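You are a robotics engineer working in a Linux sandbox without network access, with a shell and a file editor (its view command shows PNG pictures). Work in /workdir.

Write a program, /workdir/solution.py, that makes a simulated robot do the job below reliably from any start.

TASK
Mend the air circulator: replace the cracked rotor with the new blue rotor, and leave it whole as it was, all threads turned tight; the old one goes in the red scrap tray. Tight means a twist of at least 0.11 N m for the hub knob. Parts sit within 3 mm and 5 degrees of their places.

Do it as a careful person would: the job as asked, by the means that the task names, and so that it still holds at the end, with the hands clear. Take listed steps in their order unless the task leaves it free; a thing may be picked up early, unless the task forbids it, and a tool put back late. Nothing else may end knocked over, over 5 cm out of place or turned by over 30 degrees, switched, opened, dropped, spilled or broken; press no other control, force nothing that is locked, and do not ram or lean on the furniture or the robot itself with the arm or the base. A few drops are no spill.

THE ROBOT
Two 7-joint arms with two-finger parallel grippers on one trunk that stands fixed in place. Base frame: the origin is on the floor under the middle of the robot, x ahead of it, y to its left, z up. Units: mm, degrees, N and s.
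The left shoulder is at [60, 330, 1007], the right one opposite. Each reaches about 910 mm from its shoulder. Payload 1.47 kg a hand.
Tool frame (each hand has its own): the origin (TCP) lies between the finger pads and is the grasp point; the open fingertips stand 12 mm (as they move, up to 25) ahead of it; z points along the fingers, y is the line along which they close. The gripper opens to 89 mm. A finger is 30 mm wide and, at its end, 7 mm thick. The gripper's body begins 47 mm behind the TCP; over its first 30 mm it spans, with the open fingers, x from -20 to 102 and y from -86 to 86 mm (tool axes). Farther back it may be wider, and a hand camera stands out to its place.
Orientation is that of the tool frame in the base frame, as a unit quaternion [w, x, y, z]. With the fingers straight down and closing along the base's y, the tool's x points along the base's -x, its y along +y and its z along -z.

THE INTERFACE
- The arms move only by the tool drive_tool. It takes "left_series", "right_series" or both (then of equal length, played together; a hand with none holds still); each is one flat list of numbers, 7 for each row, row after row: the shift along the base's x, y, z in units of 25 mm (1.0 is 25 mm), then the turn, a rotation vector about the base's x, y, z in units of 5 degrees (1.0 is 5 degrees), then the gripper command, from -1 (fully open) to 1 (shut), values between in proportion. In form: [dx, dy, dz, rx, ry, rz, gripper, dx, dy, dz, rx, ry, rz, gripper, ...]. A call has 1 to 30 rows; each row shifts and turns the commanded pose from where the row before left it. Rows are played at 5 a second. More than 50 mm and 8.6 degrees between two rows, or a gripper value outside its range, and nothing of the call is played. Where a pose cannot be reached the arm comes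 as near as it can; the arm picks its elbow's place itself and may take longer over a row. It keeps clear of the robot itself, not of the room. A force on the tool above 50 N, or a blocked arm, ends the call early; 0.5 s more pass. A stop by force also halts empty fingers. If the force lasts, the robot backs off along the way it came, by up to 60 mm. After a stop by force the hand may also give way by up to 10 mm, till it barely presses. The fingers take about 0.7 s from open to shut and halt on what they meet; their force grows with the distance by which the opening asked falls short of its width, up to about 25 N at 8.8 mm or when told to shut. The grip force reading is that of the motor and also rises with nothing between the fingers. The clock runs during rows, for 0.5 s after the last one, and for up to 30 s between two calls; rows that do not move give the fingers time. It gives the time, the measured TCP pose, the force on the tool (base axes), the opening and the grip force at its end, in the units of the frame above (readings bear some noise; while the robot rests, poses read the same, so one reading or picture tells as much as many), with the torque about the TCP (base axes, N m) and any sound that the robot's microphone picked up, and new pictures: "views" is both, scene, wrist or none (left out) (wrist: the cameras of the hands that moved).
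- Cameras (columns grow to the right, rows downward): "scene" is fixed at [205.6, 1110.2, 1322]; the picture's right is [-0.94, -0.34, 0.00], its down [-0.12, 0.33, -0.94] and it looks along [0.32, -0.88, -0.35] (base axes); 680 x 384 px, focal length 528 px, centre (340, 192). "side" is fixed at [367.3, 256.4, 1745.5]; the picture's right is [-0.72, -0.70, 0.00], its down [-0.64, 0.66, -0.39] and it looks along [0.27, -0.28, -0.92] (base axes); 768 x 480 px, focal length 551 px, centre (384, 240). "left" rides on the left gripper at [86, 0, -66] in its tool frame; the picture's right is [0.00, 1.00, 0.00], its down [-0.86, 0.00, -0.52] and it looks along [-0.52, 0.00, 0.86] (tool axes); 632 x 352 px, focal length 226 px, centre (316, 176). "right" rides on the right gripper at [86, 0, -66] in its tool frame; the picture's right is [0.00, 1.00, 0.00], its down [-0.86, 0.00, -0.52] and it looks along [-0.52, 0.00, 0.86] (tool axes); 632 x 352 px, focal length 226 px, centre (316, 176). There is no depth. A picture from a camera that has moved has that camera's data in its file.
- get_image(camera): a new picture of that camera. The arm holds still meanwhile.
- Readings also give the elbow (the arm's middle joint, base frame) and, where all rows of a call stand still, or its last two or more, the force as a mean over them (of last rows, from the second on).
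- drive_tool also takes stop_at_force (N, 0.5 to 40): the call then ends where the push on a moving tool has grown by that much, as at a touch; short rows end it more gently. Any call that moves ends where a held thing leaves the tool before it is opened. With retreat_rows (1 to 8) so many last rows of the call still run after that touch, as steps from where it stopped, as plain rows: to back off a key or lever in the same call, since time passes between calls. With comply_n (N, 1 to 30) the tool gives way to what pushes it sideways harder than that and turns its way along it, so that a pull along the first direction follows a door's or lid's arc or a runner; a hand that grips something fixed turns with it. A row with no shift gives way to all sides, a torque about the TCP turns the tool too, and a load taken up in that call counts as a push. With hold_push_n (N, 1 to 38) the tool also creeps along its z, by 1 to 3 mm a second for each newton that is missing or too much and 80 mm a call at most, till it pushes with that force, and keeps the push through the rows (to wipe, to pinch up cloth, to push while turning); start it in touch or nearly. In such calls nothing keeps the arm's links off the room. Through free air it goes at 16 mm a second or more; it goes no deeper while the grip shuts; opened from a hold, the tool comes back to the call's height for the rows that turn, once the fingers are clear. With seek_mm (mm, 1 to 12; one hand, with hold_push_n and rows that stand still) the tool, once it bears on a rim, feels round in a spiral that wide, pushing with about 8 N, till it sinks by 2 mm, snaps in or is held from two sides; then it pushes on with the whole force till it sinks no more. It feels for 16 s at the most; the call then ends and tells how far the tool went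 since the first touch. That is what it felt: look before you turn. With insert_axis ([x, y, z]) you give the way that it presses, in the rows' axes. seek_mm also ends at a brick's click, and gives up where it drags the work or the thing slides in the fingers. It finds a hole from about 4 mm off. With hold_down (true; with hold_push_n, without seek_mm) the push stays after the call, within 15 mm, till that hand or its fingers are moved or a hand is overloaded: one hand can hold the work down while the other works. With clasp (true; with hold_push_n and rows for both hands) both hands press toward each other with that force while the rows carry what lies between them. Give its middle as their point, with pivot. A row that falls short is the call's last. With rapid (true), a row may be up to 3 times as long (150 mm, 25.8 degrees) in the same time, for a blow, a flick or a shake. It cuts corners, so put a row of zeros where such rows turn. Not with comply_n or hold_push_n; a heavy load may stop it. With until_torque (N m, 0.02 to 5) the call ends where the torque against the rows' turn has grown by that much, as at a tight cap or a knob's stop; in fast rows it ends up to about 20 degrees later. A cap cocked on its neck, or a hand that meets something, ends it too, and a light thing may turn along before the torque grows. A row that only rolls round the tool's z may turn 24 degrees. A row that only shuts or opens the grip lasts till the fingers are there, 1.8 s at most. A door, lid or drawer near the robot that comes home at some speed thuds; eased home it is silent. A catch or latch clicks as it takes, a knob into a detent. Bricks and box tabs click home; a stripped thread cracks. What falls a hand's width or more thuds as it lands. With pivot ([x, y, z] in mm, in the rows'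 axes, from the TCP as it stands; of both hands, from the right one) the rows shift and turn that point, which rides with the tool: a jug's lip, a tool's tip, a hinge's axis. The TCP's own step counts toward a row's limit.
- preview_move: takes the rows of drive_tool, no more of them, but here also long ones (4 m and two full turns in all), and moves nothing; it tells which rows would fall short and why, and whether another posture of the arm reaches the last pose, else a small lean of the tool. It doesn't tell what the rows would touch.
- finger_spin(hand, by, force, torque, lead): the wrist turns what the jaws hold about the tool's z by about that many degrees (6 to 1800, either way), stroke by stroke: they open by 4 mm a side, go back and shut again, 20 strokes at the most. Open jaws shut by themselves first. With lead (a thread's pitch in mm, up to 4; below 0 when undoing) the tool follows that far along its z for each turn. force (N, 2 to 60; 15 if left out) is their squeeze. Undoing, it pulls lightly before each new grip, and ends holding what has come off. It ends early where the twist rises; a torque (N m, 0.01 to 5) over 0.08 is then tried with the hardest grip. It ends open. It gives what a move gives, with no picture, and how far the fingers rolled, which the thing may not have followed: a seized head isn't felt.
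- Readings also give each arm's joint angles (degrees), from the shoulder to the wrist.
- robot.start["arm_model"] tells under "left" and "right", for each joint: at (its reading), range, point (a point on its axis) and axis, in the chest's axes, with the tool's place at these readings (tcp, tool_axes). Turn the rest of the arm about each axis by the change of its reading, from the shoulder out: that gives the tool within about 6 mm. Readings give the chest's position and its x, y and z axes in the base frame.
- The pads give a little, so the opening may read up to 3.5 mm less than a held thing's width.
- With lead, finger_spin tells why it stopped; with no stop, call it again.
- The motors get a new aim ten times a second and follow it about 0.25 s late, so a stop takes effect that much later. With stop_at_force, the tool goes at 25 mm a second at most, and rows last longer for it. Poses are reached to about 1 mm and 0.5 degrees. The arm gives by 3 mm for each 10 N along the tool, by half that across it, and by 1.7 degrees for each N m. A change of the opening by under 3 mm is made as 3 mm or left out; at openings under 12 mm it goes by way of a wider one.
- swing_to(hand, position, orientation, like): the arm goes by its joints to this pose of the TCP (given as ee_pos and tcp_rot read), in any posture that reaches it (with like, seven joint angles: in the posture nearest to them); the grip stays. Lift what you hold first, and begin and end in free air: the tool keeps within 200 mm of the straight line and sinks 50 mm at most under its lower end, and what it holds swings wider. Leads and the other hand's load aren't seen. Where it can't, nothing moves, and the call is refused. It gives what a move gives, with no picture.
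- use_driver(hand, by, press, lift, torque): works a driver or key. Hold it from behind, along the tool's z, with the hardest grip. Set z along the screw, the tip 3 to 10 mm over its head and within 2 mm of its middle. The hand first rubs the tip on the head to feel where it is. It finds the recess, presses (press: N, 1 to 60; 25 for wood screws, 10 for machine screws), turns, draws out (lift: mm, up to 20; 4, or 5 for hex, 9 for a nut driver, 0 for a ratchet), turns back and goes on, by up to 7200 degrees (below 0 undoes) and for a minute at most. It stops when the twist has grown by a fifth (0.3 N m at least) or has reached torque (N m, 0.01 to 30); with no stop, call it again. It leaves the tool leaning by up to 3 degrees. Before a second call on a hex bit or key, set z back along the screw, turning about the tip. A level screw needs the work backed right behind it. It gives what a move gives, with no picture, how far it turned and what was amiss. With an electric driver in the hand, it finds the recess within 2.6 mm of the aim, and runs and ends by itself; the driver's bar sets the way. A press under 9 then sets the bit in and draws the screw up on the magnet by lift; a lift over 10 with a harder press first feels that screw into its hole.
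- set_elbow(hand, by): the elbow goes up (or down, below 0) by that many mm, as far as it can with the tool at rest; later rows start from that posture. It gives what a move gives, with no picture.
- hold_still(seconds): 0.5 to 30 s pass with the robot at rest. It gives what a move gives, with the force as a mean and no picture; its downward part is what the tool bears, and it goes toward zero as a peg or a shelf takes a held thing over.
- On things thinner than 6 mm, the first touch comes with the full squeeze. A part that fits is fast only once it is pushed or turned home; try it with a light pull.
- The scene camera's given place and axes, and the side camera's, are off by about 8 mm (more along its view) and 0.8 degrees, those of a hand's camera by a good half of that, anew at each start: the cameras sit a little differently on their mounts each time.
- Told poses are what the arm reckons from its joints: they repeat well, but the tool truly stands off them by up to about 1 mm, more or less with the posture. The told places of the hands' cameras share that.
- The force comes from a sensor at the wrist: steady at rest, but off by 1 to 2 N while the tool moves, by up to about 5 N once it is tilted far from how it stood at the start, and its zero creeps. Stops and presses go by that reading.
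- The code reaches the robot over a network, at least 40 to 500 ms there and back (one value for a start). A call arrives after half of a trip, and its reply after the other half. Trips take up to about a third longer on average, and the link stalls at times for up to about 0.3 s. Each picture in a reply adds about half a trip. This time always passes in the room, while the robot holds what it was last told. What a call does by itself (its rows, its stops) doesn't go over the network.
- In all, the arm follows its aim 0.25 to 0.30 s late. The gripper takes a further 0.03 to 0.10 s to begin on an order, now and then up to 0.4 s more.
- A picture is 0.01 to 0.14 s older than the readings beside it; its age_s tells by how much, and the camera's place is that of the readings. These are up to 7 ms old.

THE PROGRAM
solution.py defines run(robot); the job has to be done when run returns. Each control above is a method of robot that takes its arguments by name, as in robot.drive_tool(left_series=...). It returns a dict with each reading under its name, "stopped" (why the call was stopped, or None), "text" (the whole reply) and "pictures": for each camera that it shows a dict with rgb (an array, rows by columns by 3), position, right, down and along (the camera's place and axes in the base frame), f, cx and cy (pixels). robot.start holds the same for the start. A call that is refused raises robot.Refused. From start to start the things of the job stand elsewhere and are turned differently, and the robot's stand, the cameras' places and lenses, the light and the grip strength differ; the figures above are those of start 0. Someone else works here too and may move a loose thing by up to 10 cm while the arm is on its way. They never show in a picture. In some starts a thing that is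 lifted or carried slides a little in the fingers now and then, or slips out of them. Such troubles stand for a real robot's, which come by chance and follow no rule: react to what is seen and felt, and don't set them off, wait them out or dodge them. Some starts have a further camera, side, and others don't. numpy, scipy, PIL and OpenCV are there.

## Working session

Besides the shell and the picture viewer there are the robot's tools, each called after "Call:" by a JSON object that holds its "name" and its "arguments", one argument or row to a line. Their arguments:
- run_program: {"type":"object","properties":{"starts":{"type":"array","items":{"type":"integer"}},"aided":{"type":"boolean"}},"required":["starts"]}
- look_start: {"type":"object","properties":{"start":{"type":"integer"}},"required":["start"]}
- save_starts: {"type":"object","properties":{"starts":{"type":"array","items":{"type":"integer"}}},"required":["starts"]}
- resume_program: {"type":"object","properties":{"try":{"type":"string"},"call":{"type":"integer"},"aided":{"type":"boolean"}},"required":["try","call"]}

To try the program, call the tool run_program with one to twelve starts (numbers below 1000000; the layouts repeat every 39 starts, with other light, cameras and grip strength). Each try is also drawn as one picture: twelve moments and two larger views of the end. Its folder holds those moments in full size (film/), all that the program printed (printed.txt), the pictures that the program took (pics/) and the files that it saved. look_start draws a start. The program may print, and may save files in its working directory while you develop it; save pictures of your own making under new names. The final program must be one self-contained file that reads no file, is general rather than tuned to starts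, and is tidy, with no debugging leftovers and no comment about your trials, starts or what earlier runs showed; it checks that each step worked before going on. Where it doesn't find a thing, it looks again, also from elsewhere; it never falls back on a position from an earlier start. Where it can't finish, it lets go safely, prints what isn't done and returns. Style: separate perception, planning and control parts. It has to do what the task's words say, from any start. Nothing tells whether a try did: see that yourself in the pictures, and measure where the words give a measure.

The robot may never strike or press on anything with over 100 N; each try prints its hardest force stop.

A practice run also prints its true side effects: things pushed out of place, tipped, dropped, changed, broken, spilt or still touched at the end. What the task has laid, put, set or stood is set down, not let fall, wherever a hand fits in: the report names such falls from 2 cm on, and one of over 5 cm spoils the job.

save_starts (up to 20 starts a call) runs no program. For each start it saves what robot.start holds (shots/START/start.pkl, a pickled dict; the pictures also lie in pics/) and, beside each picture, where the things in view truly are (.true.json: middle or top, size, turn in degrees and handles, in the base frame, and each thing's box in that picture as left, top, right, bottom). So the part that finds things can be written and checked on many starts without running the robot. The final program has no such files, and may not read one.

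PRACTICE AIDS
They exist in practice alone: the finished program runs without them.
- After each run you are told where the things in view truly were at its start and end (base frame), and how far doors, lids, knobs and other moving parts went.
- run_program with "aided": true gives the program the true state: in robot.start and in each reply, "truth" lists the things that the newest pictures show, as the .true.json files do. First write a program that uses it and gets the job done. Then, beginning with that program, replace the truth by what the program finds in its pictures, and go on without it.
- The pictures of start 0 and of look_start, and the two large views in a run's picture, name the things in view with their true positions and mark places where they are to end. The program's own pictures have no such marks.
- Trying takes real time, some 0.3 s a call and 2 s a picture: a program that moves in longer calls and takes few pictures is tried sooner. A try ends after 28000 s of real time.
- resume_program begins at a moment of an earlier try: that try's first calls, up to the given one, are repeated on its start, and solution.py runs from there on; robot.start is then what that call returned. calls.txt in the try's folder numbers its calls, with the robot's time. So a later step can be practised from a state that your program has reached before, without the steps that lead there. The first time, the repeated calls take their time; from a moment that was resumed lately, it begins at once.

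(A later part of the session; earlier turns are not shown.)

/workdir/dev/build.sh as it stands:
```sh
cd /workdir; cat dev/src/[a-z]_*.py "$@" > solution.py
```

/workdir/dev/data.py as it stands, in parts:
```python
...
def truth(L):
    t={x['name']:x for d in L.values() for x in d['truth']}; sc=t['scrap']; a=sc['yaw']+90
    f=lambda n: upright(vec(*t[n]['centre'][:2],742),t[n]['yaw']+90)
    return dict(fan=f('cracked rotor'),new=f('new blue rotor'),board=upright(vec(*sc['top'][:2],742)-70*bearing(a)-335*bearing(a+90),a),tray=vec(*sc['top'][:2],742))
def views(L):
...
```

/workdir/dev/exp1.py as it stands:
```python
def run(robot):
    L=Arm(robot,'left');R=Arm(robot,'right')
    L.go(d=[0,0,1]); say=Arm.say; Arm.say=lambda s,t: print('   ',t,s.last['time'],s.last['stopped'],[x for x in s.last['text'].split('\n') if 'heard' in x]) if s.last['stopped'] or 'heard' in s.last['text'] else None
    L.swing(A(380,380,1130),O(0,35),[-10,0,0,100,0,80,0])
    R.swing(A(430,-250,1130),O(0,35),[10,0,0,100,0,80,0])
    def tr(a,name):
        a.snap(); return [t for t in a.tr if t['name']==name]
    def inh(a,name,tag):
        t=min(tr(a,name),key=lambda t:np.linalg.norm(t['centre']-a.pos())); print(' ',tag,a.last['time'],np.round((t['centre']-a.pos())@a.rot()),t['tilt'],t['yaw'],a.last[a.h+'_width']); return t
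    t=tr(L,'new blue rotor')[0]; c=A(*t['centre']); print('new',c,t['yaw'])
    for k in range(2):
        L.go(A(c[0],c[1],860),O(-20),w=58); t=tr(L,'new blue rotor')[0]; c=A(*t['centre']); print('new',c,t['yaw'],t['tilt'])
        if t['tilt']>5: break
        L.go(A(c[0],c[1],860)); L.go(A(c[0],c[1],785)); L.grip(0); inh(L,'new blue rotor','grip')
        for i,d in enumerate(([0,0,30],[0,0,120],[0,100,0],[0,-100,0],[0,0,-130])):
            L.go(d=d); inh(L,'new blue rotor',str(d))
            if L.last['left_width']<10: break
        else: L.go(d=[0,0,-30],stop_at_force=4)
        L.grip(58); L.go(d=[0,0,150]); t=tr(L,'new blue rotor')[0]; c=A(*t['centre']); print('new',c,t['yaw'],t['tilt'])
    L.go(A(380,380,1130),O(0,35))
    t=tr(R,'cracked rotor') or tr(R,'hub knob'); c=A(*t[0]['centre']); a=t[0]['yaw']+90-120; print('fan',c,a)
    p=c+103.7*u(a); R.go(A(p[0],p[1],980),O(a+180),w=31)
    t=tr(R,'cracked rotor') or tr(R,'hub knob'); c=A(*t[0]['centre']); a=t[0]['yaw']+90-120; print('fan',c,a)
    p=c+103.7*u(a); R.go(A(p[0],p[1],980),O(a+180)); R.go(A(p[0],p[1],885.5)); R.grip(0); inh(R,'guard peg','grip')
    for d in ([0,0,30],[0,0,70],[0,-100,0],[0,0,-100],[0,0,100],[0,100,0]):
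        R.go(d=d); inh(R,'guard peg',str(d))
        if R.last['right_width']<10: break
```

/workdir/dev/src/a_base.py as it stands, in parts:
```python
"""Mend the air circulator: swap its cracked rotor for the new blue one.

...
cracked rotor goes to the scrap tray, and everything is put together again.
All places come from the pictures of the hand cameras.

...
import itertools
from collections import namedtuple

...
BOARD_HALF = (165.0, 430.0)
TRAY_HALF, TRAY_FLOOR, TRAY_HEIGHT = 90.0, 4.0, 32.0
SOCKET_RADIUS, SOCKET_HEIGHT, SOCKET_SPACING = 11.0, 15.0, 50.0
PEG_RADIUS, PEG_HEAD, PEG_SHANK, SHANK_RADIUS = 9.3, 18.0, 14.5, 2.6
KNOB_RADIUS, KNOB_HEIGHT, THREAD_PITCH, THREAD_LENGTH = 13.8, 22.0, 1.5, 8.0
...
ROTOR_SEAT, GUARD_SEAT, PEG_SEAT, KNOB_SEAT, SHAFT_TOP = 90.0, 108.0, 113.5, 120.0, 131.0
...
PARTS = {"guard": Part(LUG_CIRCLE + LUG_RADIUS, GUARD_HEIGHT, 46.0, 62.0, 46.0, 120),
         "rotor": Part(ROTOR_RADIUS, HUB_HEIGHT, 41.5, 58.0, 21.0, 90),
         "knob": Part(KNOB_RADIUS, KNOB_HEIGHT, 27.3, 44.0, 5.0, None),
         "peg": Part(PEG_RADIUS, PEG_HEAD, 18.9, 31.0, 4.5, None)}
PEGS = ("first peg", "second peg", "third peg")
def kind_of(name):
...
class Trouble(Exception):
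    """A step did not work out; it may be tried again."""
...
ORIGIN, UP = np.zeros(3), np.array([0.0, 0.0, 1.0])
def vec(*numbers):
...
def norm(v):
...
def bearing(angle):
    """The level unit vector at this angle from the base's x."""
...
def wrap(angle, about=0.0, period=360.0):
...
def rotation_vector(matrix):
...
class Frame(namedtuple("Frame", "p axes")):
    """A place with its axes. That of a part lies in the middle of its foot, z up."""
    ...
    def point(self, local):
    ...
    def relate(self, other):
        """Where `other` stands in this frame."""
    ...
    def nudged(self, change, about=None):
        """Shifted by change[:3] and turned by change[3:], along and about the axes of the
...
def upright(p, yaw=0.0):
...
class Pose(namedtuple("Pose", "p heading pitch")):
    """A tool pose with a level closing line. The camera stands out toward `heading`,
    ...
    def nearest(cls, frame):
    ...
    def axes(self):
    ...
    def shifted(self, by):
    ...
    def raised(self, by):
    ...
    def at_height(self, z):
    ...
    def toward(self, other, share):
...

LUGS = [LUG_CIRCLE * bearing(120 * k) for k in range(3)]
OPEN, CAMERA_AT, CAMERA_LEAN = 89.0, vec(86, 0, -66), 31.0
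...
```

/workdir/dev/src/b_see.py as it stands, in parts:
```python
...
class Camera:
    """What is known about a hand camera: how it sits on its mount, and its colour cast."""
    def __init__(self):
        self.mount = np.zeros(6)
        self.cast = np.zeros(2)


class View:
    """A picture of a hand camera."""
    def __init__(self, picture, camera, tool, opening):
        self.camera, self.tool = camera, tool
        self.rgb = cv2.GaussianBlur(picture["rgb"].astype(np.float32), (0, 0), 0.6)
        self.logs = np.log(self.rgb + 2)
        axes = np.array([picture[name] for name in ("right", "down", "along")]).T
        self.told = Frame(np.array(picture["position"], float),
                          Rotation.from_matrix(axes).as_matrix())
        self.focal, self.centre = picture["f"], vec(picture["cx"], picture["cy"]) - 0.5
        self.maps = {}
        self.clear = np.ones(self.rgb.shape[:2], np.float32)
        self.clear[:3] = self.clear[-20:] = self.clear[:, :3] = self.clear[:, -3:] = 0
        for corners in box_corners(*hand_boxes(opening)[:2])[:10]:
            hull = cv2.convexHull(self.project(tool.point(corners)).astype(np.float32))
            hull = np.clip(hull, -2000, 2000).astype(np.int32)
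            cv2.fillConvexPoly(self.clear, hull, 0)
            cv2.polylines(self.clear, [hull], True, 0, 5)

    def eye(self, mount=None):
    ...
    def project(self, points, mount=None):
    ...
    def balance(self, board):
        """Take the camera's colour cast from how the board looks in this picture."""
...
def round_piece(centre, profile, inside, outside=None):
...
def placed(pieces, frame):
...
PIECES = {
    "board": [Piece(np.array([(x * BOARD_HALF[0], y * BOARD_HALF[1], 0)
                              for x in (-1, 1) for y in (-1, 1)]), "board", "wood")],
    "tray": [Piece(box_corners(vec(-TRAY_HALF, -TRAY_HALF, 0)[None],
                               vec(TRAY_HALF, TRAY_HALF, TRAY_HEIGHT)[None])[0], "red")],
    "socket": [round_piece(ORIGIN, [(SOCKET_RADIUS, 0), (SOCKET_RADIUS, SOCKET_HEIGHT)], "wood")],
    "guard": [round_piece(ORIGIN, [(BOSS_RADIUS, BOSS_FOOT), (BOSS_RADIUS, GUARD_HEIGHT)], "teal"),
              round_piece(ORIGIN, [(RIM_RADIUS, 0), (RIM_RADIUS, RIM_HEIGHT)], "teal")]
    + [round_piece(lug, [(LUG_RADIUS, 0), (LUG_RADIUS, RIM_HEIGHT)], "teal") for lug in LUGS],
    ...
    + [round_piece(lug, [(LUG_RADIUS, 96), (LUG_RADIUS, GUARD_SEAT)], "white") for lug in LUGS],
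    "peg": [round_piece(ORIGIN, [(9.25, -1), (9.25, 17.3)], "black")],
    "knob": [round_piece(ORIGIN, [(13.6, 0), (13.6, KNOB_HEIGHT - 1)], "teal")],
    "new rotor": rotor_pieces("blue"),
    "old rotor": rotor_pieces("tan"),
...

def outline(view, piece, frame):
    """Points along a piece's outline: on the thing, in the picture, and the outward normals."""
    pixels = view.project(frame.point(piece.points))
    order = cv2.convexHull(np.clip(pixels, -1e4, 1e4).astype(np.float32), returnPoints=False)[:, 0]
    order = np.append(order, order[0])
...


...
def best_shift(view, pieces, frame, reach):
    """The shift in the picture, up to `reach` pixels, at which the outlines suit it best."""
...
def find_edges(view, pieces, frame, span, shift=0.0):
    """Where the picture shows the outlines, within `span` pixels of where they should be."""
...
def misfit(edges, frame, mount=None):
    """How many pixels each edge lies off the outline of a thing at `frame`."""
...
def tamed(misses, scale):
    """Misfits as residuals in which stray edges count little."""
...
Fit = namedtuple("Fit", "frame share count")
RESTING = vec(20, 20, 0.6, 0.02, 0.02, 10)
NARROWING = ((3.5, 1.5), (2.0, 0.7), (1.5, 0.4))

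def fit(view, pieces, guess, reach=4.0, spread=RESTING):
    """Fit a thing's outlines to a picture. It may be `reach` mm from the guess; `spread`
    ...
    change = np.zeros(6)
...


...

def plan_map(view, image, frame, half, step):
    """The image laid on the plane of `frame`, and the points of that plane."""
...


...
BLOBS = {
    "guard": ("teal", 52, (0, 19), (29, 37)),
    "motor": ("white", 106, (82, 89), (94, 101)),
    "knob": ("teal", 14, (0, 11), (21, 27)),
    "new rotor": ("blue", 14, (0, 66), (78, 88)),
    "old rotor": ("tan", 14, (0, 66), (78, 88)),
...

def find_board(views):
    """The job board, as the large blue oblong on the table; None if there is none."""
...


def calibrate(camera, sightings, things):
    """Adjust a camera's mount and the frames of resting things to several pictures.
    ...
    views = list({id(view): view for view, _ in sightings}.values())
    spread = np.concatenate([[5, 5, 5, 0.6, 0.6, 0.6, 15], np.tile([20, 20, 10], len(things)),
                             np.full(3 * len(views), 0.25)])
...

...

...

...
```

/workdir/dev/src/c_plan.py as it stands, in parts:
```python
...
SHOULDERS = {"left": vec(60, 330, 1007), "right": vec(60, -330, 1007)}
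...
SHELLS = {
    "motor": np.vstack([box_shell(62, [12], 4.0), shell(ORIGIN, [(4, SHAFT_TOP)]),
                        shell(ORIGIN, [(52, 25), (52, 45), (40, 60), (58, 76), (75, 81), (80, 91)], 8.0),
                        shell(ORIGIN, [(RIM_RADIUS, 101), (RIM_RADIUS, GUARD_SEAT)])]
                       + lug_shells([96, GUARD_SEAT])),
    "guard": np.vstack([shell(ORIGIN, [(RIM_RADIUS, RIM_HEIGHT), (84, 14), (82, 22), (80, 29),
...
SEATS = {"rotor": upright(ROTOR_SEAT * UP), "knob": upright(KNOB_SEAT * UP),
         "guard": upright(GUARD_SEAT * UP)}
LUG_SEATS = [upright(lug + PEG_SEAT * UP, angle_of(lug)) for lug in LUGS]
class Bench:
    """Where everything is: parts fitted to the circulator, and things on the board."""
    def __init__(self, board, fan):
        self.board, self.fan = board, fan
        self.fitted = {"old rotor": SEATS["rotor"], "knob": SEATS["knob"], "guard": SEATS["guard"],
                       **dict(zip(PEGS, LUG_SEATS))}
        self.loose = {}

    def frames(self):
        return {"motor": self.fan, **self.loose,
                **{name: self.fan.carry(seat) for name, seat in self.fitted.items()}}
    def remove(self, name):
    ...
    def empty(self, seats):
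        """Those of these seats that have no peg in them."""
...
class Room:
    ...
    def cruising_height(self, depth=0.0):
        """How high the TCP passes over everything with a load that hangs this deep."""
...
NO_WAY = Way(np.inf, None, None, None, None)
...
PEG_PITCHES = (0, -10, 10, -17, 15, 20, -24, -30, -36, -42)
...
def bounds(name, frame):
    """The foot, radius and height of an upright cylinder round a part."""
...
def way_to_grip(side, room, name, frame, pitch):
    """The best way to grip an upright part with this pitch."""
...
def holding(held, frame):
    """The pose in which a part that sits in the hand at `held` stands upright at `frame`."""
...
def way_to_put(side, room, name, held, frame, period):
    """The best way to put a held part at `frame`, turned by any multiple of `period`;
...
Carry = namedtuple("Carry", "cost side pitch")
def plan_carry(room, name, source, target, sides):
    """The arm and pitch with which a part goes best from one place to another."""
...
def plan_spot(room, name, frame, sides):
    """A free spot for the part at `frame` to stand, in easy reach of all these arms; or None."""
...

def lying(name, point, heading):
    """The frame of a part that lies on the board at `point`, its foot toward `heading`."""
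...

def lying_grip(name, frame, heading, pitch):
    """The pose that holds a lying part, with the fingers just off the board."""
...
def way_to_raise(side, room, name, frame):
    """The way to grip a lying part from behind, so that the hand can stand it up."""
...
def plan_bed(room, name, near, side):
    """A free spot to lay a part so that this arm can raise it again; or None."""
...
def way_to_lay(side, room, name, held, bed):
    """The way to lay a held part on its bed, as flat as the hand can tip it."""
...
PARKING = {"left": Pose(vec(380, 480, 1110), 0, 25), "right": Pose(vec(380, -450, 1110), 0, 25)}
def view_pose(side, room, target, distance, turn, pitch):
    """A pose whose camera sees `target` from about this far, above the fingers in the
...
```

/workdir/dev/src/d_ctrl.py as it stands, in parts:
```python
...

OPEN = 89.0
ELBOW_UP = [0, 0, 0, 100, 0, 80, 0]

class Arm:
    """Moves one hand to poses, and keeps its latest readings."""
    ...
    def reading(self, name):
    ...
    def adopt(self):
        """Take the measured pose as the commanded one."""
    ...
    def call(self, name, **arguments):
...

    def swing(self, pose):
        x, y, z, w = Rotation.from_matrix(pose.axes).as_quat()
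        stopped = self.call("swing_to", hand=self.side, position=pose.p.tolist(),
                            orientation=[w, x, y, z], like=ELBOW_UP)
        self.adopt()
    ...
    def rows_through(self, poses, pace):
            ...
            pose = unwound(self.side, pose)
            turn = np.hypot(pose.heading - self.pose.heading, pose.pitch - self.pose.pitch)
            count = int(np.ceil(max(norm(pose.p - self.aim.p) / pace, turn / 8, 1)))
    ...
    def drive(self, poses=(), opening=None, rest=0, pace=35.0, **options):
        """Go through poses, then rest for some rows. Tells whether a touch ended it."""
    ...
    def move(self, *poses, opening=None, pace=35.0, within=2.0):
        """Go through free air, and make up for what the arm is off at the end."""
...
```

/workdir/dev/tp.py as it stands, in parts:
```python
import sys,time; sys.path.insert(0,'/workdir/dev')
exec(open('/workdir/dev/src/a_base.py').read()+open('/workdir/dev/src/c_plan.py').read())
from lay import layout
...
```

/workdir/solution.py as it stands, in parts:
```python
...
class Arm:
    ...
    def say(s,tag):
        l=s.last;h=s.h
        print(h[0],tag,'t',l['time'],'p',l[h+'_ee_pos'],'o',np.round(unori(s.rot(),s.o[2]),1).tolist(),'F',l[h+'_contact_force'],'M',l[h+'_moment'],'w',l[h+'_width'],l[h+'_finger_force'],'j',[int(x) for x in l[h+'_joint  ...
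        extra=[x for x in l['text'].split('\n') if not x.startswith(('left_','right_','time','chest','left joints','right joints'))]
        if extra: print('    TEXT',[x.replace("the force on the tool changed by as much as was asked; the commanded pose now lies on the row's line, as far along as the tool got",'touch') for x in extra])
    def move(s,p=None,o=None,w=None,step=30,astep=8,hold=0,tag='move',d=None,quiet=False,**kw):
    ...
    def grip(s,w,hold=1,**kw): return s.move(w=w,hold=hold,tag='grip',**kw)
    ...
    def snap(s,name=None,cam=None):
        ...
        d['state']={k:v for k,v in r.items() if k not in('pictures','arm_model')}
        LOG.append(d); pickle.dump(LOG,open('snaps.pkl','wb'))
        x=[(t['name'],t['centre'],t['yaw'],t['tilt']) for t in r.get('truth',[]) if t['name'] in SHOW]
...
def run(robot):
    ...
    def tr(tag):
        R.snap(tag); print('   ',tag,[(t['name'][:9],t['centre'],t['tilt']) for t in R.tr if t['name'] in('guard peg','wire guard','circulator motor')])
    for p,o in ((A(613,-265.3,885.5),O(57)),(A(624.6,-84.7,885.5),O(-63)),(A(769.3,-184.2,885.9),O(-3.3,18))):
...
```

```bash
cd /workdir/dev; python - <<'E'
p='src/b_see.py'; s=open(p).read()
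s=s.replace('''        self.cast = np.zeros(2)
''','''        self.cast = np.zeros(2)
        self.calibrated = False
''')
s=s.replace('''            hull = cv2.convexHull(self.project(tool.point(corners)).astype(np.float32))
            hull = np.clip(hull, -2000, 2000).astype(np.int32)
            cv2.fillConvexPoly(self.clear, hull, 0)
            cv2.polylines(self.clear, [hull], True, 0, 5)
''','''            self.cover(tool.point(corners))

    def cover(self, points):
        """Leave out the part of the picture that a thing with these points hides."""
        hull = cv2.convexHull(self.project(points).astype(np.float32))
        hull = np.clip(hull, -2000, 2000).astype(np.int32)
        cv2.fillConvexPoly(self.clear, hull, 0)
        cv2.polylines(self.clear, [hull], True, 0, 5)
''')
s=s.replace('''    "socket": [round_piece(ORIGIN, [(SOCKET_RADIUS, 0), (SOCKET_RADIUS, SOCKET_HEIGHT)], "wood")],
''','''    "socket": [round_piece(ORIGIN, [(SOCKET_RADIUS, 0), (SOCKET_RADIUS, SOCKET_HEIGHT)], "wood")],
    "peg hole": [round_piece(ORIGIN, [(3.0, -1.0)], None, "white")],
''')
s=s.replace('''[round_piece(ORIGIN, [(9.25, -1), (9.25, 17.3)], "black")]''','''[round_piece(ORIGIN, [(PEG_RADIUS, -0.5), (PEG_RADIUS, PEG_HEAD - 0.2)], "black"),
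            round_piece(ORIGIN, [(SHANK_RADIUS, -PEG_SHANK), (SHANK_RADIUS, 0)], "black")]''')
s=s.replace("[(13.6, 0), (13.6, KNOB_HEIGHT - 1)]","[(KNOB_RADIUS, 0), (KNOB_RADIUS, KNOB_HEIGHT - 1)]")
s=s.replace('''def outline(view, piece, frame):''','''def pieces_of(name):
    return PIECES.get(name) or PIECES[kind_of(name)]


def fan_pieces(fitted):
    """What shows best of the circulator with these parts on it."""
    if "guard" not in fitted:
        return PIECES["motor"]
    return placed(PIECES["guard"], fitted["guard"]) + [
        piece for name in PEGS if name in fitted for piece in placed(PIECES["peg"][:1], fitted[name])]


def outline(view, piece, frame):''')
a=s.index("def fit(view"); b=s.index("def plan_map")
s=s[:a]+'''def fit(view, pieces, guess, reach=4.0, spread=RESTING, about=None):
    """Fit a thing's outlines to a picture. It may be `reach` mm from the guess; `spread`
    tells how freely it shifts along and turns about each axis of `about`."""
    distance = norm(guess.point(pieces[0].points.mean(axis=0)) - view.eye().p)
    _, shift = best_shift(view, pieces, guess, min(reach * view.focal / distance, 24))
    change = np.zeros(6)
    for span, scale in NARROWING:
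        edges = find_edges(view, pieces, guess.nudged(change, about), span, shift)
        change = least_squares(
            lambda c: np.append(tamed(misfit(edges, guess.nudged(c, about)), scale), c / spread),
            change, max_nfev=15).x
        shift = 0.0
    frame = guess.nudged(change, about)
    count = int((abs(misfit(edges, frame)) < 0.8).sum())
    return Fit(frame, count / max(edges.tried, 1), count)


def sound(found):
    """Whether the picture bears a fit out."""
    return found.share > 0.33 and found.count >= 10


def fit_any(view, pieces, guesses, reach):
    """Fit a thing that is near one of these guesses."""
    distance = norm(guesses[0].point(pieces[0].points.mean(axis=0)) - view.eye().p)
    pixels = min(reach * view.focal / distance, 10)
    return fit(view, pieces, max(guesses, key=lambda g: best_shift(view, pieces, g, pixels)[0]), reach)


def fit_held(view, name, held):
    """Fit a part that sits in the hand about as `held` says."""
    pinch = view.tool.carry(Frame(vec(0, 0, 18), np.eye(3)))
    twist = 5.0 if PARTS[kind_of(name)].period else 0.02
    return fit(view, pieces_of(name), view.tool.carry(held), 4, vec(2, 0.4, 0.8, 0.3, 2, twist), pinch)


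'''+s[b:]
a=s.index("def find_board")
s=s[:a]+'''def find_fan(view, fitted, board, yaw):
    """The circulator anywhere on the board, its turn counted nearest to `yaw`."""
    kind, height = ("guard", GUARD_SEAT) if "guard" in fitted else ("motor", 0.0)
    return [fit_any(view, fan_pieces(fitted),
                    [upright(spot - height * UP, yaw + turn) for turn in range(-60, 60, 4)], 6)
            for spot in blobs(view, kind, board._replace(p=board.p + height * UP), BOARD_HALF)]


def find_loose(view, name, board, yaw):
    """A loose thing anywhere on the board, its turn counted nearest to `yaw`."""
    fits = []
    for spot in blobs(view, name if name in BLOBS else kind_of(name), board, np.add(BOARD_HALF, 20)):
        if name in PEGS:
            guesses = [lying(name, spot + 8 * bearing(turn), turn) for turn in range(0, 360, 15)]
        else:
            period = 90 if name == "tray" else PARTS[kind_of(name)].period or 1
            guesses = [upright(spot, yaw + turn) for turn in np.arange(-period / 2, period / 2, 5)]
        fits.append(fit_any(view, pieces_of(name), guesses, 6))
    return fits


def find_sockets(views, board):
    """The middle of the row of three peg sockets along the board's edge; or None."""
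    spots = [fit(view, PIECES["socket"], upright(spot)) for view in views
             for spot in blobs(view, "socket", board, np.subtract(BOARD_HALF, 14), 6)]
    spots = np.array([spot.frame.p for spot in spots if spot.share > 0.6]).reshape(-1, 3)
    step = SOCKET_SPACING * board.axes[:, 1]
    for middle in spots:
        if all(norm(spots - middle - k * step).min() < 8 for k in (-1, 1)):
            return upright(middle, board.yaw)
    return None


'''+s[a:]
s=s.replace('''def calibrate(camera, sightings, things):''','''def calibrate(camera, sightings, things, height_spread):''').replace("[[5, 5, 5, 0.6, 0.6, 0.6, 15], np.tile","[[5, 5, 5, 0.6, 0.6, 0.6, height_spread], np.tile")
s=s.replace('''    "peg hole"''','''    "sockets": [round_piece(vec(0, SOCKET_SPACING * k, 0), [(SOCKET_RADIUS, 0), (SOCKET_RADIUS, SOCKET_HEIGHT)], "wood")
                for k in (-1, 0, 1)],
    "peg hole"''')
open(p,'w').write(s)

p='src/c_plan.py'; s=open(p).read()
a=s.index("def lying(name"); b=s.index("def lying_grip")
blk=s[a:b]; s=s[:a]+s[b:]
s=s.replace('''        self.loose = {}

''','''        self.loose = {}
        self.astray = set()   # things that were not where they should be

''',1)
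open(p,'w').write(s)
p='src/a_base.py'; s=open(p).read()
s=s.replace("LUGS = [",blk+"LUGS = [")
open(p,'w').write(s)

p='src/d_ctrl.py'; s=open(p).read()
s=s.replace("OPEN = 89.0\n","")
s=s.replace('''        self.mount = np.zeros(6)
        self.reply = robot.start
        self.opening = self.width
''','''        self.camera = Camera()
        self.reply = robot.start
        self.opening = self.width
        self.load = None   # the part that it carries
        self.held = None   # that part's frame in the hand
        self.way = None    # the way by which it came down to a grip
''')
s=s.replace('''    def swing(self''','''    def look(self):
        picture = self.robot.get_image(camera=self.side)["pictures"][self.side]
        return View(picture, self.camera, self.frame, self.width)

    def swing(self''')
s+='''
    def lower(self, pose, force=4.0):
        """Go to a pose by feel, slowly toward the end. Tells whether it touched on the way."""
        rest = norm(pose.p - self.pose.p)
        marks = [*np.arange(rest - 5, 14, -5), *np.arange(min(rest, 14) - 1.75, 0, -1.75), 0]
        return self.drive([pose.toward(self.pose, mark / max(rest, 1e-6)) for mark in marks],
                          stop_at_force=force)

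    def press(self, force, **options):
        """Push straight down with this force."""
        self.drive(rest=8, hold_push_n=force, insert_axis=[0, 0, -1], **options)

    def shut(self):
        self.drive(opening=0.0, rest=2)
        self.adopt()

    def open(self, opening):
        self.drive(opening=opening, rest=2)

    def spin(self, by, **options):
        """Turn the held knob along its thread. Tells why that ended."""
        stopped = self.call("finger_spin", hand=self.side, by=by, force=25,
                            lead=float(np.copysign(THREAD_PITCH, by)), **options)
        self.adopt()
        return stopped or self.reply["text"]

    def back_out(self):
        """Leave by the way it came."""
        if self.way:
            poses = [self.pose.at_height(self.way.free.p[2]), self.way.aside, self.way.high]
            poses = [pose._replace(heading=self.pose.heading, pitch=self.pose.pitch)
                     for pose in poses if pose.p[2] > self.pose.p[2] + 1]
            self.drive(poses, pace=20.0)
            self.way = None

    def travel(self, room, *poses, opening=None):
        """Go over the top of everything to the first pose, and on through the others."""
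        self.back_out()
        depth = self.frame.p[2] - bounds(self.load, self.frame.carry(self.held))[0][2] if self.load else 0
        level = room.cruising_height(depth)
        start, end = (pose.at_height(max(pose.p[2], level)) for pose in (self.pose, poses[0]))
        across = [pose._replace(pitch=10.0) for pose in (start, end) if pose.pitch > 40]
        self.move(start, *across, end, *poses, opening=opening)
'''
s=s.replace('''            turn = np.hypot(''','''            if norm(pose.p - self.aim.p) < 0.05 and pose[1:] == self.pose[1:]:
                continue
            turn = np.hypot(''')
open(p,'w').write(s)
E
cat > src/e_skill.py <<'E'


# ======================================================================================
# Control: finding, taking and putting things
# ======================================================================================

SURVEY = [("right", Pose(vec(430, -250, 1130), 0, 35)), ("left", Pose(vec(380, 380, 1130), 0, 35)),
          ("right", Pose(vec(430, -50, 1130), 0, 35))]
ROUND_ABOUT = ((0, 28), (75, 10), (145, 5), (-75, 10), (-145, 5))   # turns and pitches


def best_of(fits):
    """The frame of the best sound fit; or None."""
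    fits = [found for found in fits if sound(found)]
    return max(fits, key=lambda found: found.share * found.count).frame if fits else None


class Hands:
    """Both arms at the bench. One works at a time, the other waits out of its way."""

    def __init__(self, robot):
        self.arms = {side: Arm(robot, side) for side in SHOULDERS}
        self.bench = None

    # ---------------------------------------------------------------- getting started

    def survey(self):
        """Find the board and what stands on it, and calibrate the camera that works there."""
        views = {side: [] for side in self.arms}
        for side, pose in SURVEY:
            arm = self.arms[side]
            arm.swing(pose)
            views[side].append(arm.look())
        every = views["right"] + views["left"]
        board = find_board(every)
        if not board:
            raise Trouble("the job board is not in sight")
        for side in views:
            views[side][0].balance(board)
        board = fit(views["right"][-1], PIECES["board"], board, 15, vec(20, 20, 20, 0.02, 0.02, 5)).frame
        bench = Bench(board, None)
        bench.fan = best_of(found for view in every for found in find_fan(view, bench.fitted, board, 0))
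        if not bench.fan:
            raise Trouble("the circulator is not in sight")
        for name in ("new rotor", "tray"):
            frame = best_of(found for view in every for found in find_loose(view, name, board, 0))
            if frame:
                bench.loose[name] = frame
            else:
                bench.astray.add(name)
        self.bench = bench
        side = plan_carry(bench.room("guard"), "guard", *[bench.frames()["guard"]] * 2, SHOULDERS).side
        if not side:
            raise Trouble("the circulator is out of reach")
        self.calibrate_at_fan(self.use(side), views[side])
        return side

    def views_round(self, arm, target, distance):
        room = self.bench.room()
        for turn, pitch in ROUND_ABOUT:
            pose = view_pose(arm.side, room, target, distance, turn, pitch)
            if pose:
                arm.travel(room, pose, opening=OPEN)
                yield arm.look()

    def calibrate_at_fan(self, arm, far_views):
        bench = self.bench
        views = list(self.views_round(arm, bench.fan.point(SHAFT_TOP * UP), 230))
        row = find_sockets(far_views + views, bench.board)
        things = [(fan_pieces(bench.fitted), bench.fan)] + ([(PIECES["sockets"], row)] if row else [])
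        sightings = [(view, index) for index in range(len(things)) for view in views + far_views]
        frames, shares = calibrate(arm.camera, sightings, things, 15)
        if len(views) < 3 or min(shares[:len(views)]) < 0.33:
            raise Trouble("the pictures of the circulator do not agree")
        arm.camera.calibrated = True
        rise = (frames[0].p[2] - bench.board.p[2]) * UP
        bench.fan, bench.board = frames[0], bench.board._replace(p=bench.board.p + rise)
        bench.loose = {name: upright(frame.p + rise, frame.yaw) for name, frame in bench.loose.items()}
        for name, step in (("right socket", -1), ("middle socket", 0), ("left socket", 1)) if row else ():
            bench.loose[name] = frames[1].carry(upright(vec(0, SOCKET_SPACING * step, 0)))

    def calibrate_at(self, arm, name):
        frame = self.bench.frames()[name]
        views = list(self.views_round(arm, frame.point(25 * UP), 190))
        frames, shares = calibrate(arm.camera, [(view, 0) for view in views], [(pieces_of(name), frame)], 0.3)
        if len(views) < 3 or min(shares) < 0.33:
            self.bench.astray.add(name)
            raise Trouble(f"the pictures of the {name} do not agree")
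        arm.camera.calibrated = True
        if name in self.bench.loose:
            self.bench.loose[name] = frames[0]

    def use(self, side):
        """The arm on this side, with the other one parked."""
        for arm in self.arms.values():
            if arm.side != side:
                self.park(arm)
        return self.arms[side]

    def park(self, arm):
        if norm(arm.pose.p - PARKING[arm.side].p) > 20:
            arm.travel(self.bench.room(), PARKING[arm.side])

    # ---------------------------------------------------------------- seeing

    def see(self, view, name, reach=5.0):
        """Correct where a thing is from a picture; it has to be about where it was."""
        bench = self.bench
        if name in bench.fitted or name == "motor":
            found = fit(view, fan_pieces(bench.fitted), bench.fan, reach)
            if not sound(found):
                bench.astray.add("motor")
                raise Trouble("the circulator is not where it was")
            bench.fan = upright(vec(*found.frame.p[:2], bench.board.p[2]), found.frame.yaw)
            if name in ("motor", "guard"):
                return bench.frames()[name]
            reach = 2.5
        frame = bench.frames()[name]
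        found = fit(view, pieces_of(name)[:1 if name in PEGS and frame.tilt < 45 else None], frame, reach)
        if not sound(found):
            bench.astray.add(name)
            raise Trouble(f"the {name} is not where it was")
        seen = Frame(vec(*found.frame.p[:2], frame.p[2]), found.frame.axes)
        if name in bench.loose:
            bench.loose[name] = seen
        return seen

    def see_held(self, arm):
        """Look how the load sits in the hand. Gives the picture, with the load left out."""
        view = arm.look()
        found = fit_held(view, arm.load, arm.held)
        if sound(found):
            arm.held = view.tool.relate(found.frame)
        view.cover(view.tool.carry(arm.held).point(SHELLS[kind_of(arm.load)]))
        return view

    def lookouts(self, near):
        """Pictures from above `near`, then from all round it and over the whole board."""
        board = self.bench.board
        targets = [(near, 260, 0, 28)] + [(board.point((0, y, 0)), 380, 0, 30) for y in (-260, 0, 260)]
        targets += [(target, 280, turn, 0) for target in (near, self.bench.fan.p) for turn in (80, -80, 150, -150)]
        for target, distance, turn, pitch in targets:
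            sides = sorted(self.arms, key=lambda side: norm(target - SHOULDERS[side])
                           + 250 * (not self.arms[side].camera.calibrated))
            for side in sides:
                room = self.bench.room()
                pose = None if self.arms[side].load else view_pose(side, room, target, distance, turn, pitch)
                if pose:
                    arm = self.use(side)
                    arm.travel(room, pose, opening=OPEN)
                    yield arm.look()
                    break

    def search(self, name):
        """Look for a thing that has gone astray."""
        bench = self.bench
        last = bench.frames().get(name, bench.board)
        others = [frame.p for other, frame in bench.frames().items()
                  if other != name and kind_of(other) == kind_of(name) == "peg"]
        for view in self.lookouts(last.p):
            if name == "motor":
                frame = best_of(find_fan(view, bench.fitted, bench.board, last.yaw))
                bench.fan = frame or bench.fan
            elif name in bench.fitted:
                frame = best_of([fit(view, pieces_of(name), last)])
            else:
                frame = best_of(found for found in find_loose(view, name, bench.board, last.yaw)
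                                if all(norm(found.frame.p - other) > 15 for other in others))
                if frame:
                    bench.loose[name] = frame
            if frame:
                bench.astray.remove(name)
                return
        raise Trouble(f"the {name} is nowhere to be seen")

    def recover(self):
        """After a trouble: note what a hand has lost, and take the hands out of the work."""
        for arm in self.arms.values():
            if arm.load and arm.width < PARTS[kind_of(arm.load)].width / 2:
                frame = arm.frame.carry(arm.held)
                self.bench.loose[arm.load] = upright(vec(*frame.p[:2], self.bench.board.p[2]), frame.yaw)
                self.bench.astray.add(arm.load)
                arm.load = None
            if not arm.load and arm.opening == 0:
                arm.open(max(arm.width + 12, 30))
            arm.back_out()

    # ---------------------------------------------------------------- taking

    def carrier(self, name):
        return next((arm for arm in self.arms.values() if arm.load == name), None)

    def grasp(self, arm, name, way):
        """Come down this way, look once more, and shut the fingers on a part."""
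        if not way.grip:
            raise Trouble(f"the {arm.side} hand cannot get at the {name}")
        part, room, planned = PARTS[kind_of(name)], self.bench.room(), self.bench.frames()[name]
        over = 26 if planned.tilt > 45 else part.height - part.tips + 7
        arm.travel(room, way.high, way.aside, opening=part.opening)
        arm.way = way
        if arm.drive([way.free, way.grip.raised(over)], pace=5.0, stop_at_force=8):
            self.bench.astray.add(name)
            raise Trouble(f"something is in the way of the hand at the {name}")
        seen = self.see(arm.look(), name, 8)
        arm.way = way = way.shifted(seen.p - planned.p)
        arm.move(way.grip.raised(over))
        if arm.drive([way.grip], pace=4.0, stop_at_force=5):
            self.bench.astray.add(name)
            raise Trouble(f"the fingers have come down on something at the {name}")
        before = arm.frame
        arm.shut()
        if abs(arm.width - part.width) > 3:
            self.bench.astray.add(name)
            raise Trouble(f"the fingers have not got the {name}")
        arm.held = before.relate(seen)
        arm.held = arm.held._replace(p=arm.held.p - (arm.held.point(part.height / 2 * UP)[1]) * vec(0, 1, 0))

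    def lift(self, arm, name):
        """Draw the gripped part straight up till it is free."""
        seat = self.bench.fitted.get(name)
        start = arm.pose
        stuck = False
        try:
            stuck = arm.drive([start.at_height(arm.way.free.p[2])], pace=5.0, stop_at_force=16)
        finally:
            if not stuck:
                self.bench.remove(name)
                arm.load = name
        if stuck:
            arm.lower(start)
            raise Trouble(f"the {name} does not come free")

    def take(self, name, side, pitch):
        """Take up a part that stands upright."""
        arm = self.use(side)
        if not arm.camera.calibrated:
            self.calibrate_at(arm, name)
        self.grasp(arm, name, way_to_grip(side, self.bench.room(name), name, self.bench.frames()[name], pitch))
        self.lift(arm, name)
        return arm

    # ---------------------------------------------------------------- putting

    def arrive(self, arm, way):
        """Bring the load down this way, as far as `aside`."""
        if not way.grip:
            raise Trouble(f"the {arm.side} hand cannot get the {arm.load} to its place")
        arm.travel(self.bench.room(), way.high, way.aside)
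        arm.way = way

    def let_go(self, arm, seat=None):
        """Open the hand on its load, which is then loose, or fitted at `seat`."""
        name, frame = arm.load, arm.frame.carry(arm.held)
        arm.load = None
        if seat:
            self.bench.fitted[name] = seat
        else:
            self.bench.loose[name] = frame
        arm.open(PARTS[kind_of(name)].opening)
        arm.move(arm.pose.raised(26))

    def set_down(self, arm, spot):
        """Stand the load on the board."""
        name = arm.load
        way = way_to_put(arm.side, self.bench.room(), name, arm.held, spot, 360 if name == "guard" else None)
        self.arrive(arm, way)
        yaw = way.grip.frame.carry(arm.held).yaw
        view = self.see_held(arm)
        if spot.p[2] > self.bench.board.p[2] + TRAY_FLOOR / 2:
            spot = self.see(view, "tray", 12).carry(upright(TRAY_FLOOR * UP))
        spot = upright(spot.p, yaw)
        pose = holding(arm.held, spot)
        arm.way = way = way.shifted(pose.p - way.grip.p)
        arm.move(pose.shifted(way.free.p - way.grip.p))
        if not arm.lower(pose.raised(-6), 3.0) or arm.pose.p[2] > pose.p[2] + 7:
            raise Trouble(f"the {name} does not come to stand")
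        self.let_go(arm)
        self.bench.loose[name] = spot
        self.see(arm.look(), name)

    def line_up(self, arm, seat, period):
        """Bring the load over its seat on the circulator. Gives the pose that seats it."""
        bench, name = self.bench, arm.load
        way = way_to_put(arm.side, bench.room(), name, arm.held, bench.fan.carry(seat), period)
        self.arrive(arm, way)
        turn = way.grip.frame.carry(arm.held).yaw - bench.fan.yaw
        view = self.see_held(arm)
        if name != "guard":   # the guard hides the motor
            self.see(view, "motor")
        target = upright(bench.fan.carry(seat).p, bench.fan.yaw + turn)
        if name in PEGS:
            hole = fit(view, PIECES["peg hole"], target, 2.5)
            target = target._replace(p=vec(*hole.frame.p[:2], target.p[2])) if sound(hole) else target
        return self.hover(arm, target)

    def hover(self, arm, target):
        pose = holding(arm.held, target)
        arm.way = way = arm.way.shifted(pose.p - arm.way.grip.p)
        arm.move(pose.shifted(way.free.p - way.grip.p), within=1.0)
        return pose

    def insert(self, arm, pose, entry, force):
        """Feed the load into or onto its seat, which it meets `entry` mm above `pose`.
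        Gives how many mm short of it the load is left."""
        def short():
            return arm.frame.p[2] - pose.p[2]

        arm.move(pose.raised(min(entry + 5, arm.pose.p[2] - pose.p[2])), within=1.0)
        touched = arm.drive([pose.raised(-3)], pace=2.0, stop_at_force=4)
        if touched and short() > entry - 2:
            arm.press(8, seek_mm=4)
        if touched and entry - 2 > short() > 1.0 or force > 10 and short() < entry - 2:
            arm.press(force, comply_n=2)
        return short()
E
cat > src/f_job.py <<'E'


# ======================================================================================
# The job
# ======================================================================================

TRIES = 6
TIGHT = 0.22   # N m for the hub knob: twice the least that counts as tight


class Job:
    """The steps of the repair. Each goes on from wherever a trouble has left things."""

    def __init__(self, robot):
        self.hands = Hands(robot)
        self.lead = None        # the arm that works at the circulator
        self.spots = {}         # the spots that are kept free for guard and old rotor
        self.rotor_seat = SEATS["rotor"]

    @property
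    def bench(self):
        return self.hands.bench

    def steps(self):
        return [("find the things", self.find_things),
                *[(f"take out the {peg}", partial(self.take_out_peg, peg)) for peg in PEGS[::-1]],
                ("take off the guard", partial(self.set_aside, "guard")),
                ("unscrew the knob", self.unscrew_knob),
                ("take off the old rotor", partial(self.set_aside, "old rotor")),
                ("fit the new rotor", self.fit_rotor),
                ("screw the knob tight", self.screw_knob),
                ("fit the guard", self.fit_guard),
                *[(f"press home the {peg}", partial(self.fit_peg, peg)) for peg in PEGS],
                ("put the old rotor in the scrap tray", self.scrap_rotor)]

    def attempt(self, title, step):
        for _ in range(TRIES):
            try:
                if self.lead:
                    self.hands.recover()
                    for name in sorted(self.bench.astray):
                        self.hands.search(name)
                step()
                return True
            except Trouble as trouble:
                print(f"{title}: {trouble}")
        return False

    # ---------------------------------------------------------------- helpers

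    def find_things(self):
        self.lead = self.hands.survey()
        bench = self.bench
        rotor = plan_spot(bench.room(), "old rotor", bench.fan, SHOULDERS)
        guard = plan_spot(bench.room(reserved=[("old rotor", rotor)] if rotor else ()),
                          "guard", bench.fan, [self.lead])
        self.spots = {name: spot for name, spot in (("old rotor", rotor), ("guard", guard)) if spot and guard}

    def rooms(self, name):
        """The room for a part that is to wait: first with the kept spots left free."""
        kept = [(other, spot) for other, spot in self.spots.items()
                if other != name and other in self.bench.fitted]
        return self.bench.room(name, kept), self.bench.room(name)

    def spot_for(self, name, frame, choices):
        for sides, room in itertools.product(choices, self.rooms(name)):
            spot = plan_spot(room, name, frame, sides)
            if spot:
                return spot
        raise Trouble(f"there is no room for the {name}")

    def take_for(self, name, target, sides):
        """The arm that holds a part, after taking it up so that it can go to `target`."""
        arm = self.hands.carrier(name)
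        if arm:
            return arm
        carry = plan_carry(self.bench.room(name), name, self.bench.frames()[name], target, sides)
        if not carry.side:
            raise Trouble(f"no arm can bring the {name} to its place")
        return self.hands.take(name, carry.side, carry.pitch)

    def fetch(self, name, target, sides):
        """Like take_for; a part that these arms cannot get is handed over on the board."""
        if not self.hands.carrier(name):
            frame = self.bench.frames()[name]
            if plan_carry(self.bench.room(name), name, frame, target, sides).cost > 1.8:
                spot = self.spot_for(name, frame, [SHOULDERS])
                self.hands.set_down(self.take_for(name, spot, SHOULDERS), spot)
        return self.take_for(name, target, sides)

    # ---------------------------------------------------------------- taking apart

    def take_out_peg(self, peg):
        """To the socket that suits it; where none does, flat onto the board."""
        bench, hands = self.bench, self.hands
        if peg in bench.loose:
            return
        arm, room = hands.carrier(peg), bench.room(peg)
        sockets = bench.empty(bench.sockets())
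        if not arm:
            lug = bench.frames()[peg]
            carry = min((plan_carry(room, peg, lug, socket, [self.lead]) for socket in sockets),
                        default=Carry(np.inf, None, None), key=lambda carry: carry.cost)
            if carry.cost > SOCKET_COST:
                carry = min((Carry(way_to_grip(self.lead, room, peg, lug, pitch).cost + abs(pitch + 30) / 30,
                                   self.lead, pitch) for pitch in PEG_PITCHES), key=lambda carry: carry.cost)
            arm = hands.take(peg, carry.side, carry.pitch)
        ways = [(way_to_put(arm.side, room, peg, arm.held, socket, None), socket) for socket in sockets]
        way, socket = min(ways, key=lambda pair: pair[0].cost, default=(NO_WAY, None))
        if way.cost > SOCKET_COST or not self.stand_in_socket(arm, way, socket):
            self.lay_down(arm)

    def stand_in_socket(self, arm, way, socket):
        hands = self.hands
        hands.arrive(arm, way)
        yaw = way.grip.frame.carry(arm.held).yaw
        found = fit(hands.see_held(arm), PIECES["socket"], upright(socket.p - SOCKET_HEIGHT * UP), 4)
        socket = upright(vec(*(found.frame if sound(found) else socket).p[:2], socket.p[2]), yaw)
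        if hands.insert(arm, hands.hover(arm, socket), PEG_SHANK, 8) > 5:
            return False
        peg = arm.load
        hands.let_go(arm)
        self.bench.loose[peg] = socket
        hands.see(arm.look(), peg)
        return True

    def lay_down(self, arm):
        name, hands = arm.load, self.hands
        beds = (plan_bed(room, name, arm.pose.p, self.lead) for room in self.rooms(name))
        bed = next(filter(None, beds), None)
        if not bed:
            raise Trouble(f"there is no room to lay the {name}")
        way = way_to_lay(arm.side, self.bench.room(), name, arm.held, bed)
        hands.arrive(arm, way)
        arm.move(way.free)
        if not arm.lower(way.grip.raised(-6), 3.0):
            raise Trouble(f"the {name} does not come down on the board")
        hands.let_go(arm)
        self.bench.loose[name] = bed
        self.bench.astray.add(name)
        hands.search(name)

    def set_aside(self, name):
        bench = self.bench
        if name in bench.loose:
            return
        if name == "old rotor" and name in bench.fitted:
            self.rotor_seat = bench.fitted[name]
        frame = bench.fan.carry(SEATS[kind_of(name)])
        choices = [SHOULDERS, [self.lead]] if name == "old rotor" else [[self.lead]]
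        spot = self.spot_for(name, frame, choices)
        self.hands.set_down(self.take_for(name, spot, [self.lead]), spot)

    def unscrew_knob(self):
        bench, hands = self.bench, self.hands
        if "knob" in bench.fitted:
            arm = hands.use(self.lead)
            hands.grasp(arm, "knob", way_to_grip(arm.side, bench.room("knob"), "knob", bench.frames()["knob"], 0))
            if not any("come off" in arm.spin(-1800) for _ in range(4)):
                raise Trouble("the knob does not come off its thread")
            arm.opening = 0.0
            arm.way = arm.way.shifted(arm.pose.p - arm.way.grip.p)
            hands.lift(arm, "knob")
        self.set_aside("knob")

    # ---------------------------------------------------------------- putting together

    def fit_rotor(self):
        bench, hands = self.bench, self.hands
        if "new rotor" not in bench.fitted:
            arm = self.fetch("new rotor", bench.fan.carry(self.rotor_seat), [self.lead])
            pose = hands.line_up(arm, self.rotor_seat, 90)
            if hands.insert(arm, pose, SHAFT_TOP - ROTOR_SEAT, 8) > 3:
                raise Trouble("the rotor does not go down the shaft")
            hands.let_go(arm, bench.fan.relate(arm.frame.carry(arm.held))._replace(p=self.rotor_seat.p))
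            hands.see(arm.look(), "new rotor")

    def screw_knob(self):
        bench, hands = self.bench, self.hands
        start = upright((KNOB_SEAT + THREAD_LENGTH) * UP)
        arm = self.fetch("knob", bench.fan.carry(start), [self.lead])
        pose = hands.line_up(arm, start, None)
        if hands.insert(arm, pose, SHAFT_TOP - start.p[2], 6) > 2:
            raise Trouble("the knob does not go onto the shaft")
        arm.load, bench.fitted["knob"] = None, SEATS["knob"]
        if not any("rose to the torque" in arm.spin(1800, torque=TIGHT) for _ in range(4)):
            raise Trouble("the knob does not get tight")
        arm.opening = PARTS["knob"].opening
        arm.back_out()

    def fit_guard(self):
        bench, hands = self.bench, self.hands
        if "guard" in bench.fitted:
            return
        if not hands.carrier("guard"):
            arm = hands.use(self.lead)
            arm.travel(bench.room(), view_pose(arm.side, bench.room(), bench.fan.point(GUARD_SEAT * UP), 200, 0, 20),
                       opening=OPEN)
            hands.see(arm.look(), "motor")
        arm = self.fetch("guard", bench.fan.carry(SEATS["guard"]), [self.lead])
        pose = hands.line_up(arm, SEATS["guard"], 360)
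        if hands.insert(arm, pose, 4.6, 8) > 1.5:
            raise Trouble("the guard does not sit down on the motor")
        hands.let_go(arm, SEATS["guard"])
        hands.see(arm.look(), "guard")

    def fit_peg(self, peg):
        bench, hands = self.bench, self.hands
        if peg in bench.fitted:
            return
        seat = LUG_SEATS[PEGS.index(peg)]
        if peg in bench.loose and bench.loose[peg].tilt > 45:
            arm = hands.use(self.lead)
            hands.grasp(arm, peg, way_to_raise(arm.side, bench.room(peg), peg, bench.loose[peg]))
            hands.lift(arm, peg)
        arm = self.take_for(peg, bench.fan.carry(seat), [self.lead])
        pose = hands.line_up(arm, seat, None)
        if hands.insert(arm, pose, PEG_SHANK - 1, 20) > 2:
            raise Trouble("the peg does not snap home")
        hands.let_go(arm, seat)
        hands.see(arm.look(), peg)

    def scrap_rotor(self):
        floor = self.bench.loose["tray"].carry(upright(TRAY_FLOOR * UP))
        self.hands.set_down(self.fetch("old rotor", floor, SHOULDERS), floor)

    def finish(self):
        for arm in self.hands.arms.values():
            self.hands.park(arm)


SOCKET_COST = 2.0


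def run(robot):
    job = Job(robot)
    steps = job.steps()
    for done, (title, step) in enumerate(steps):
        if not job.attempt(title, step):
            print("Not done: " + "; ".join(title for title, _ in steps[done:]))
            break
    else:
        print("The circulator is mended.")
    job.attempt("clear the hands", job.finish)
E
sed -i 's/^from collections import namedtuple/from collections import namedtuple\nfrom functools import partial/' src/a_base.py
cat > dbg.py <<'E'


# ---- development logging
import pickle as _pk, sys as _sys, traceback as _tb
_LOG=open('log.txt','w',buffering=1); _SN=[]; _TR={}; _ST={'t':0,'job':None}
def _log(*a): print(f"{_ST['t']:6.1f}",*a,file=_LOG)
def _r(v,n=1): return np.round(np.array(v,float),n).tolist()
def _caller(k=2,n=3):
    f=_sys._getframe(k); o=[]
    while f and len(o)<n:
        if not f.f_code.co_name.startswith(('_','<')): o.append(f.f_code.co_name)
        f=f.f_back
    return '<'.join(o)
def _look(self):
    r=self.robot.get_image(camera=self.side); p=r['pictures'][self.side]; v=View(p,self.camera,self.frame,self.width); v.index=len(_SN)
    d=dict(p); d.update(name=f'{len(_SN)} {_caller()}',tool=tuple(self.frame),width=self.width,truth=r.get('truth',[]),side=self.side,mount=self.camera.mount.copy(),cast=self.camera.cast.copy(),fits=[],t=_ST['t'],load=self.load); _SN.append(d); v.rec=d
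    _log('LOOK',d['name']); return v
Arm.look=_look
_NAMES={'guard':('wire guard',None),'motor':('circulator motor',None),'peg':('guard peg',2.5),'knob':('hub knob',11),'new rotor':('new blue rotor',15),'old rotor':('cracked rotor',15)}
_fit=fit
def fit(view,pieces,guess,*a,**k):
    f=_fit(view,pieces,guess,*a,**k)
    key=next((n for n,p in PIECES.items() if pieces[0] is p[0]),'fan'); c=_caller(2,2)
    view.rec['fits'].append((key,[tuple(p) for p in pieces],tuple(f.frame),tuple(guess),f.share,f.count,c))
    if 'find_' in c and f.share<.3 or key=='socket' and 'find_' in c: return f
    e=''
    tn,h=_NAMES.get(key,(None,None)); fr=f.frame
    if key in('fan','motor'): tn='circulator motor'; mid=fr.point((14,0,65))
    elif key=='guard': mid=fr.point((14,0,28))
    elif tn: mid=fr.point((0,0,h))
    ts=[t for t in view.rec['truth'] if t['name']==tn]
    if ts:
        t=min(ts,key=lambda t:norm(t['centre']-mid)); per={'peg':0,'knob':0,'new rotor':90,'old rotor':90}.get(key,120)
        e=f"err {_r(mid-t['centre'])}"+(f" yaw {wrap(fr.yaw-t['yaw']-90,0,per):.1f}" if per else '')+f" tilt {fr.tilt:.1f}/{t['tilt']}"
    _log('   fit',key,c,f'{f.share:.2f}/{f.count}','moved',_r(f.frame.p-guess.p),round(norm(rotation_vector(f.frame.axes@guess.axes.T)),1),e); return f
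_call=Arm.call
def _call2(self,name,**k):
    s=_call(self,name,**k); r=self.reply; _ST['t']=r['time']
    extra=[x[:110] for x in r['text'].split('\n') if not x.startswith(('left_','right_','time','chest','left joints','right joints'))]
    o={n:v for n,v in k.items() if not n.endswith('series') and n not in('hand','like','orientation','position','insert_axis')}
    po=Pose.nearest(self.frame)
    _log(self.side[0],_caller(2,4),o or '',_r(po.p),_r(po[1:],0),'F',_r(self.reading('contact_force'),0),'w',self.width,[x.replace("the force on the tool changed by as much as was asked","TOUCH").split('; the comm')[0] for x in extra] or '')
    return s
Arm.call=_call2
_att=Job.attempt
def _attempt(self,title,step):
    _log('=====',title); _ST['job']=self
    def st():
        try: step()
        except Trouble as t: _log('!!!!!',t); raise
    return _att(self,title,st)
Job.attempt=_attempt
_cal=calibrate
def calibrate(camera,*a):
    fr,sh=_cal(camera,*a); _log('CAL',_r(camera.mount,2),[_r(f.p) for f in fr],_r(sh,2)); return fr,sh
_run=run
def run(robot):
    try: _run(robot)
    except Exception: print(_tb.format_exc()[-900:])
    finally: _pk.dump(_SN,open('snaps.pkl','wb'))
E
sh build.sh dev/dbg.py; python -c "
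import ast;ast.parse(open('/workdir/solution.py').read())"; python -m pyflakes ../solution.py 2>&1 | head
```

```text
python3.13: No module named pyflakes
```

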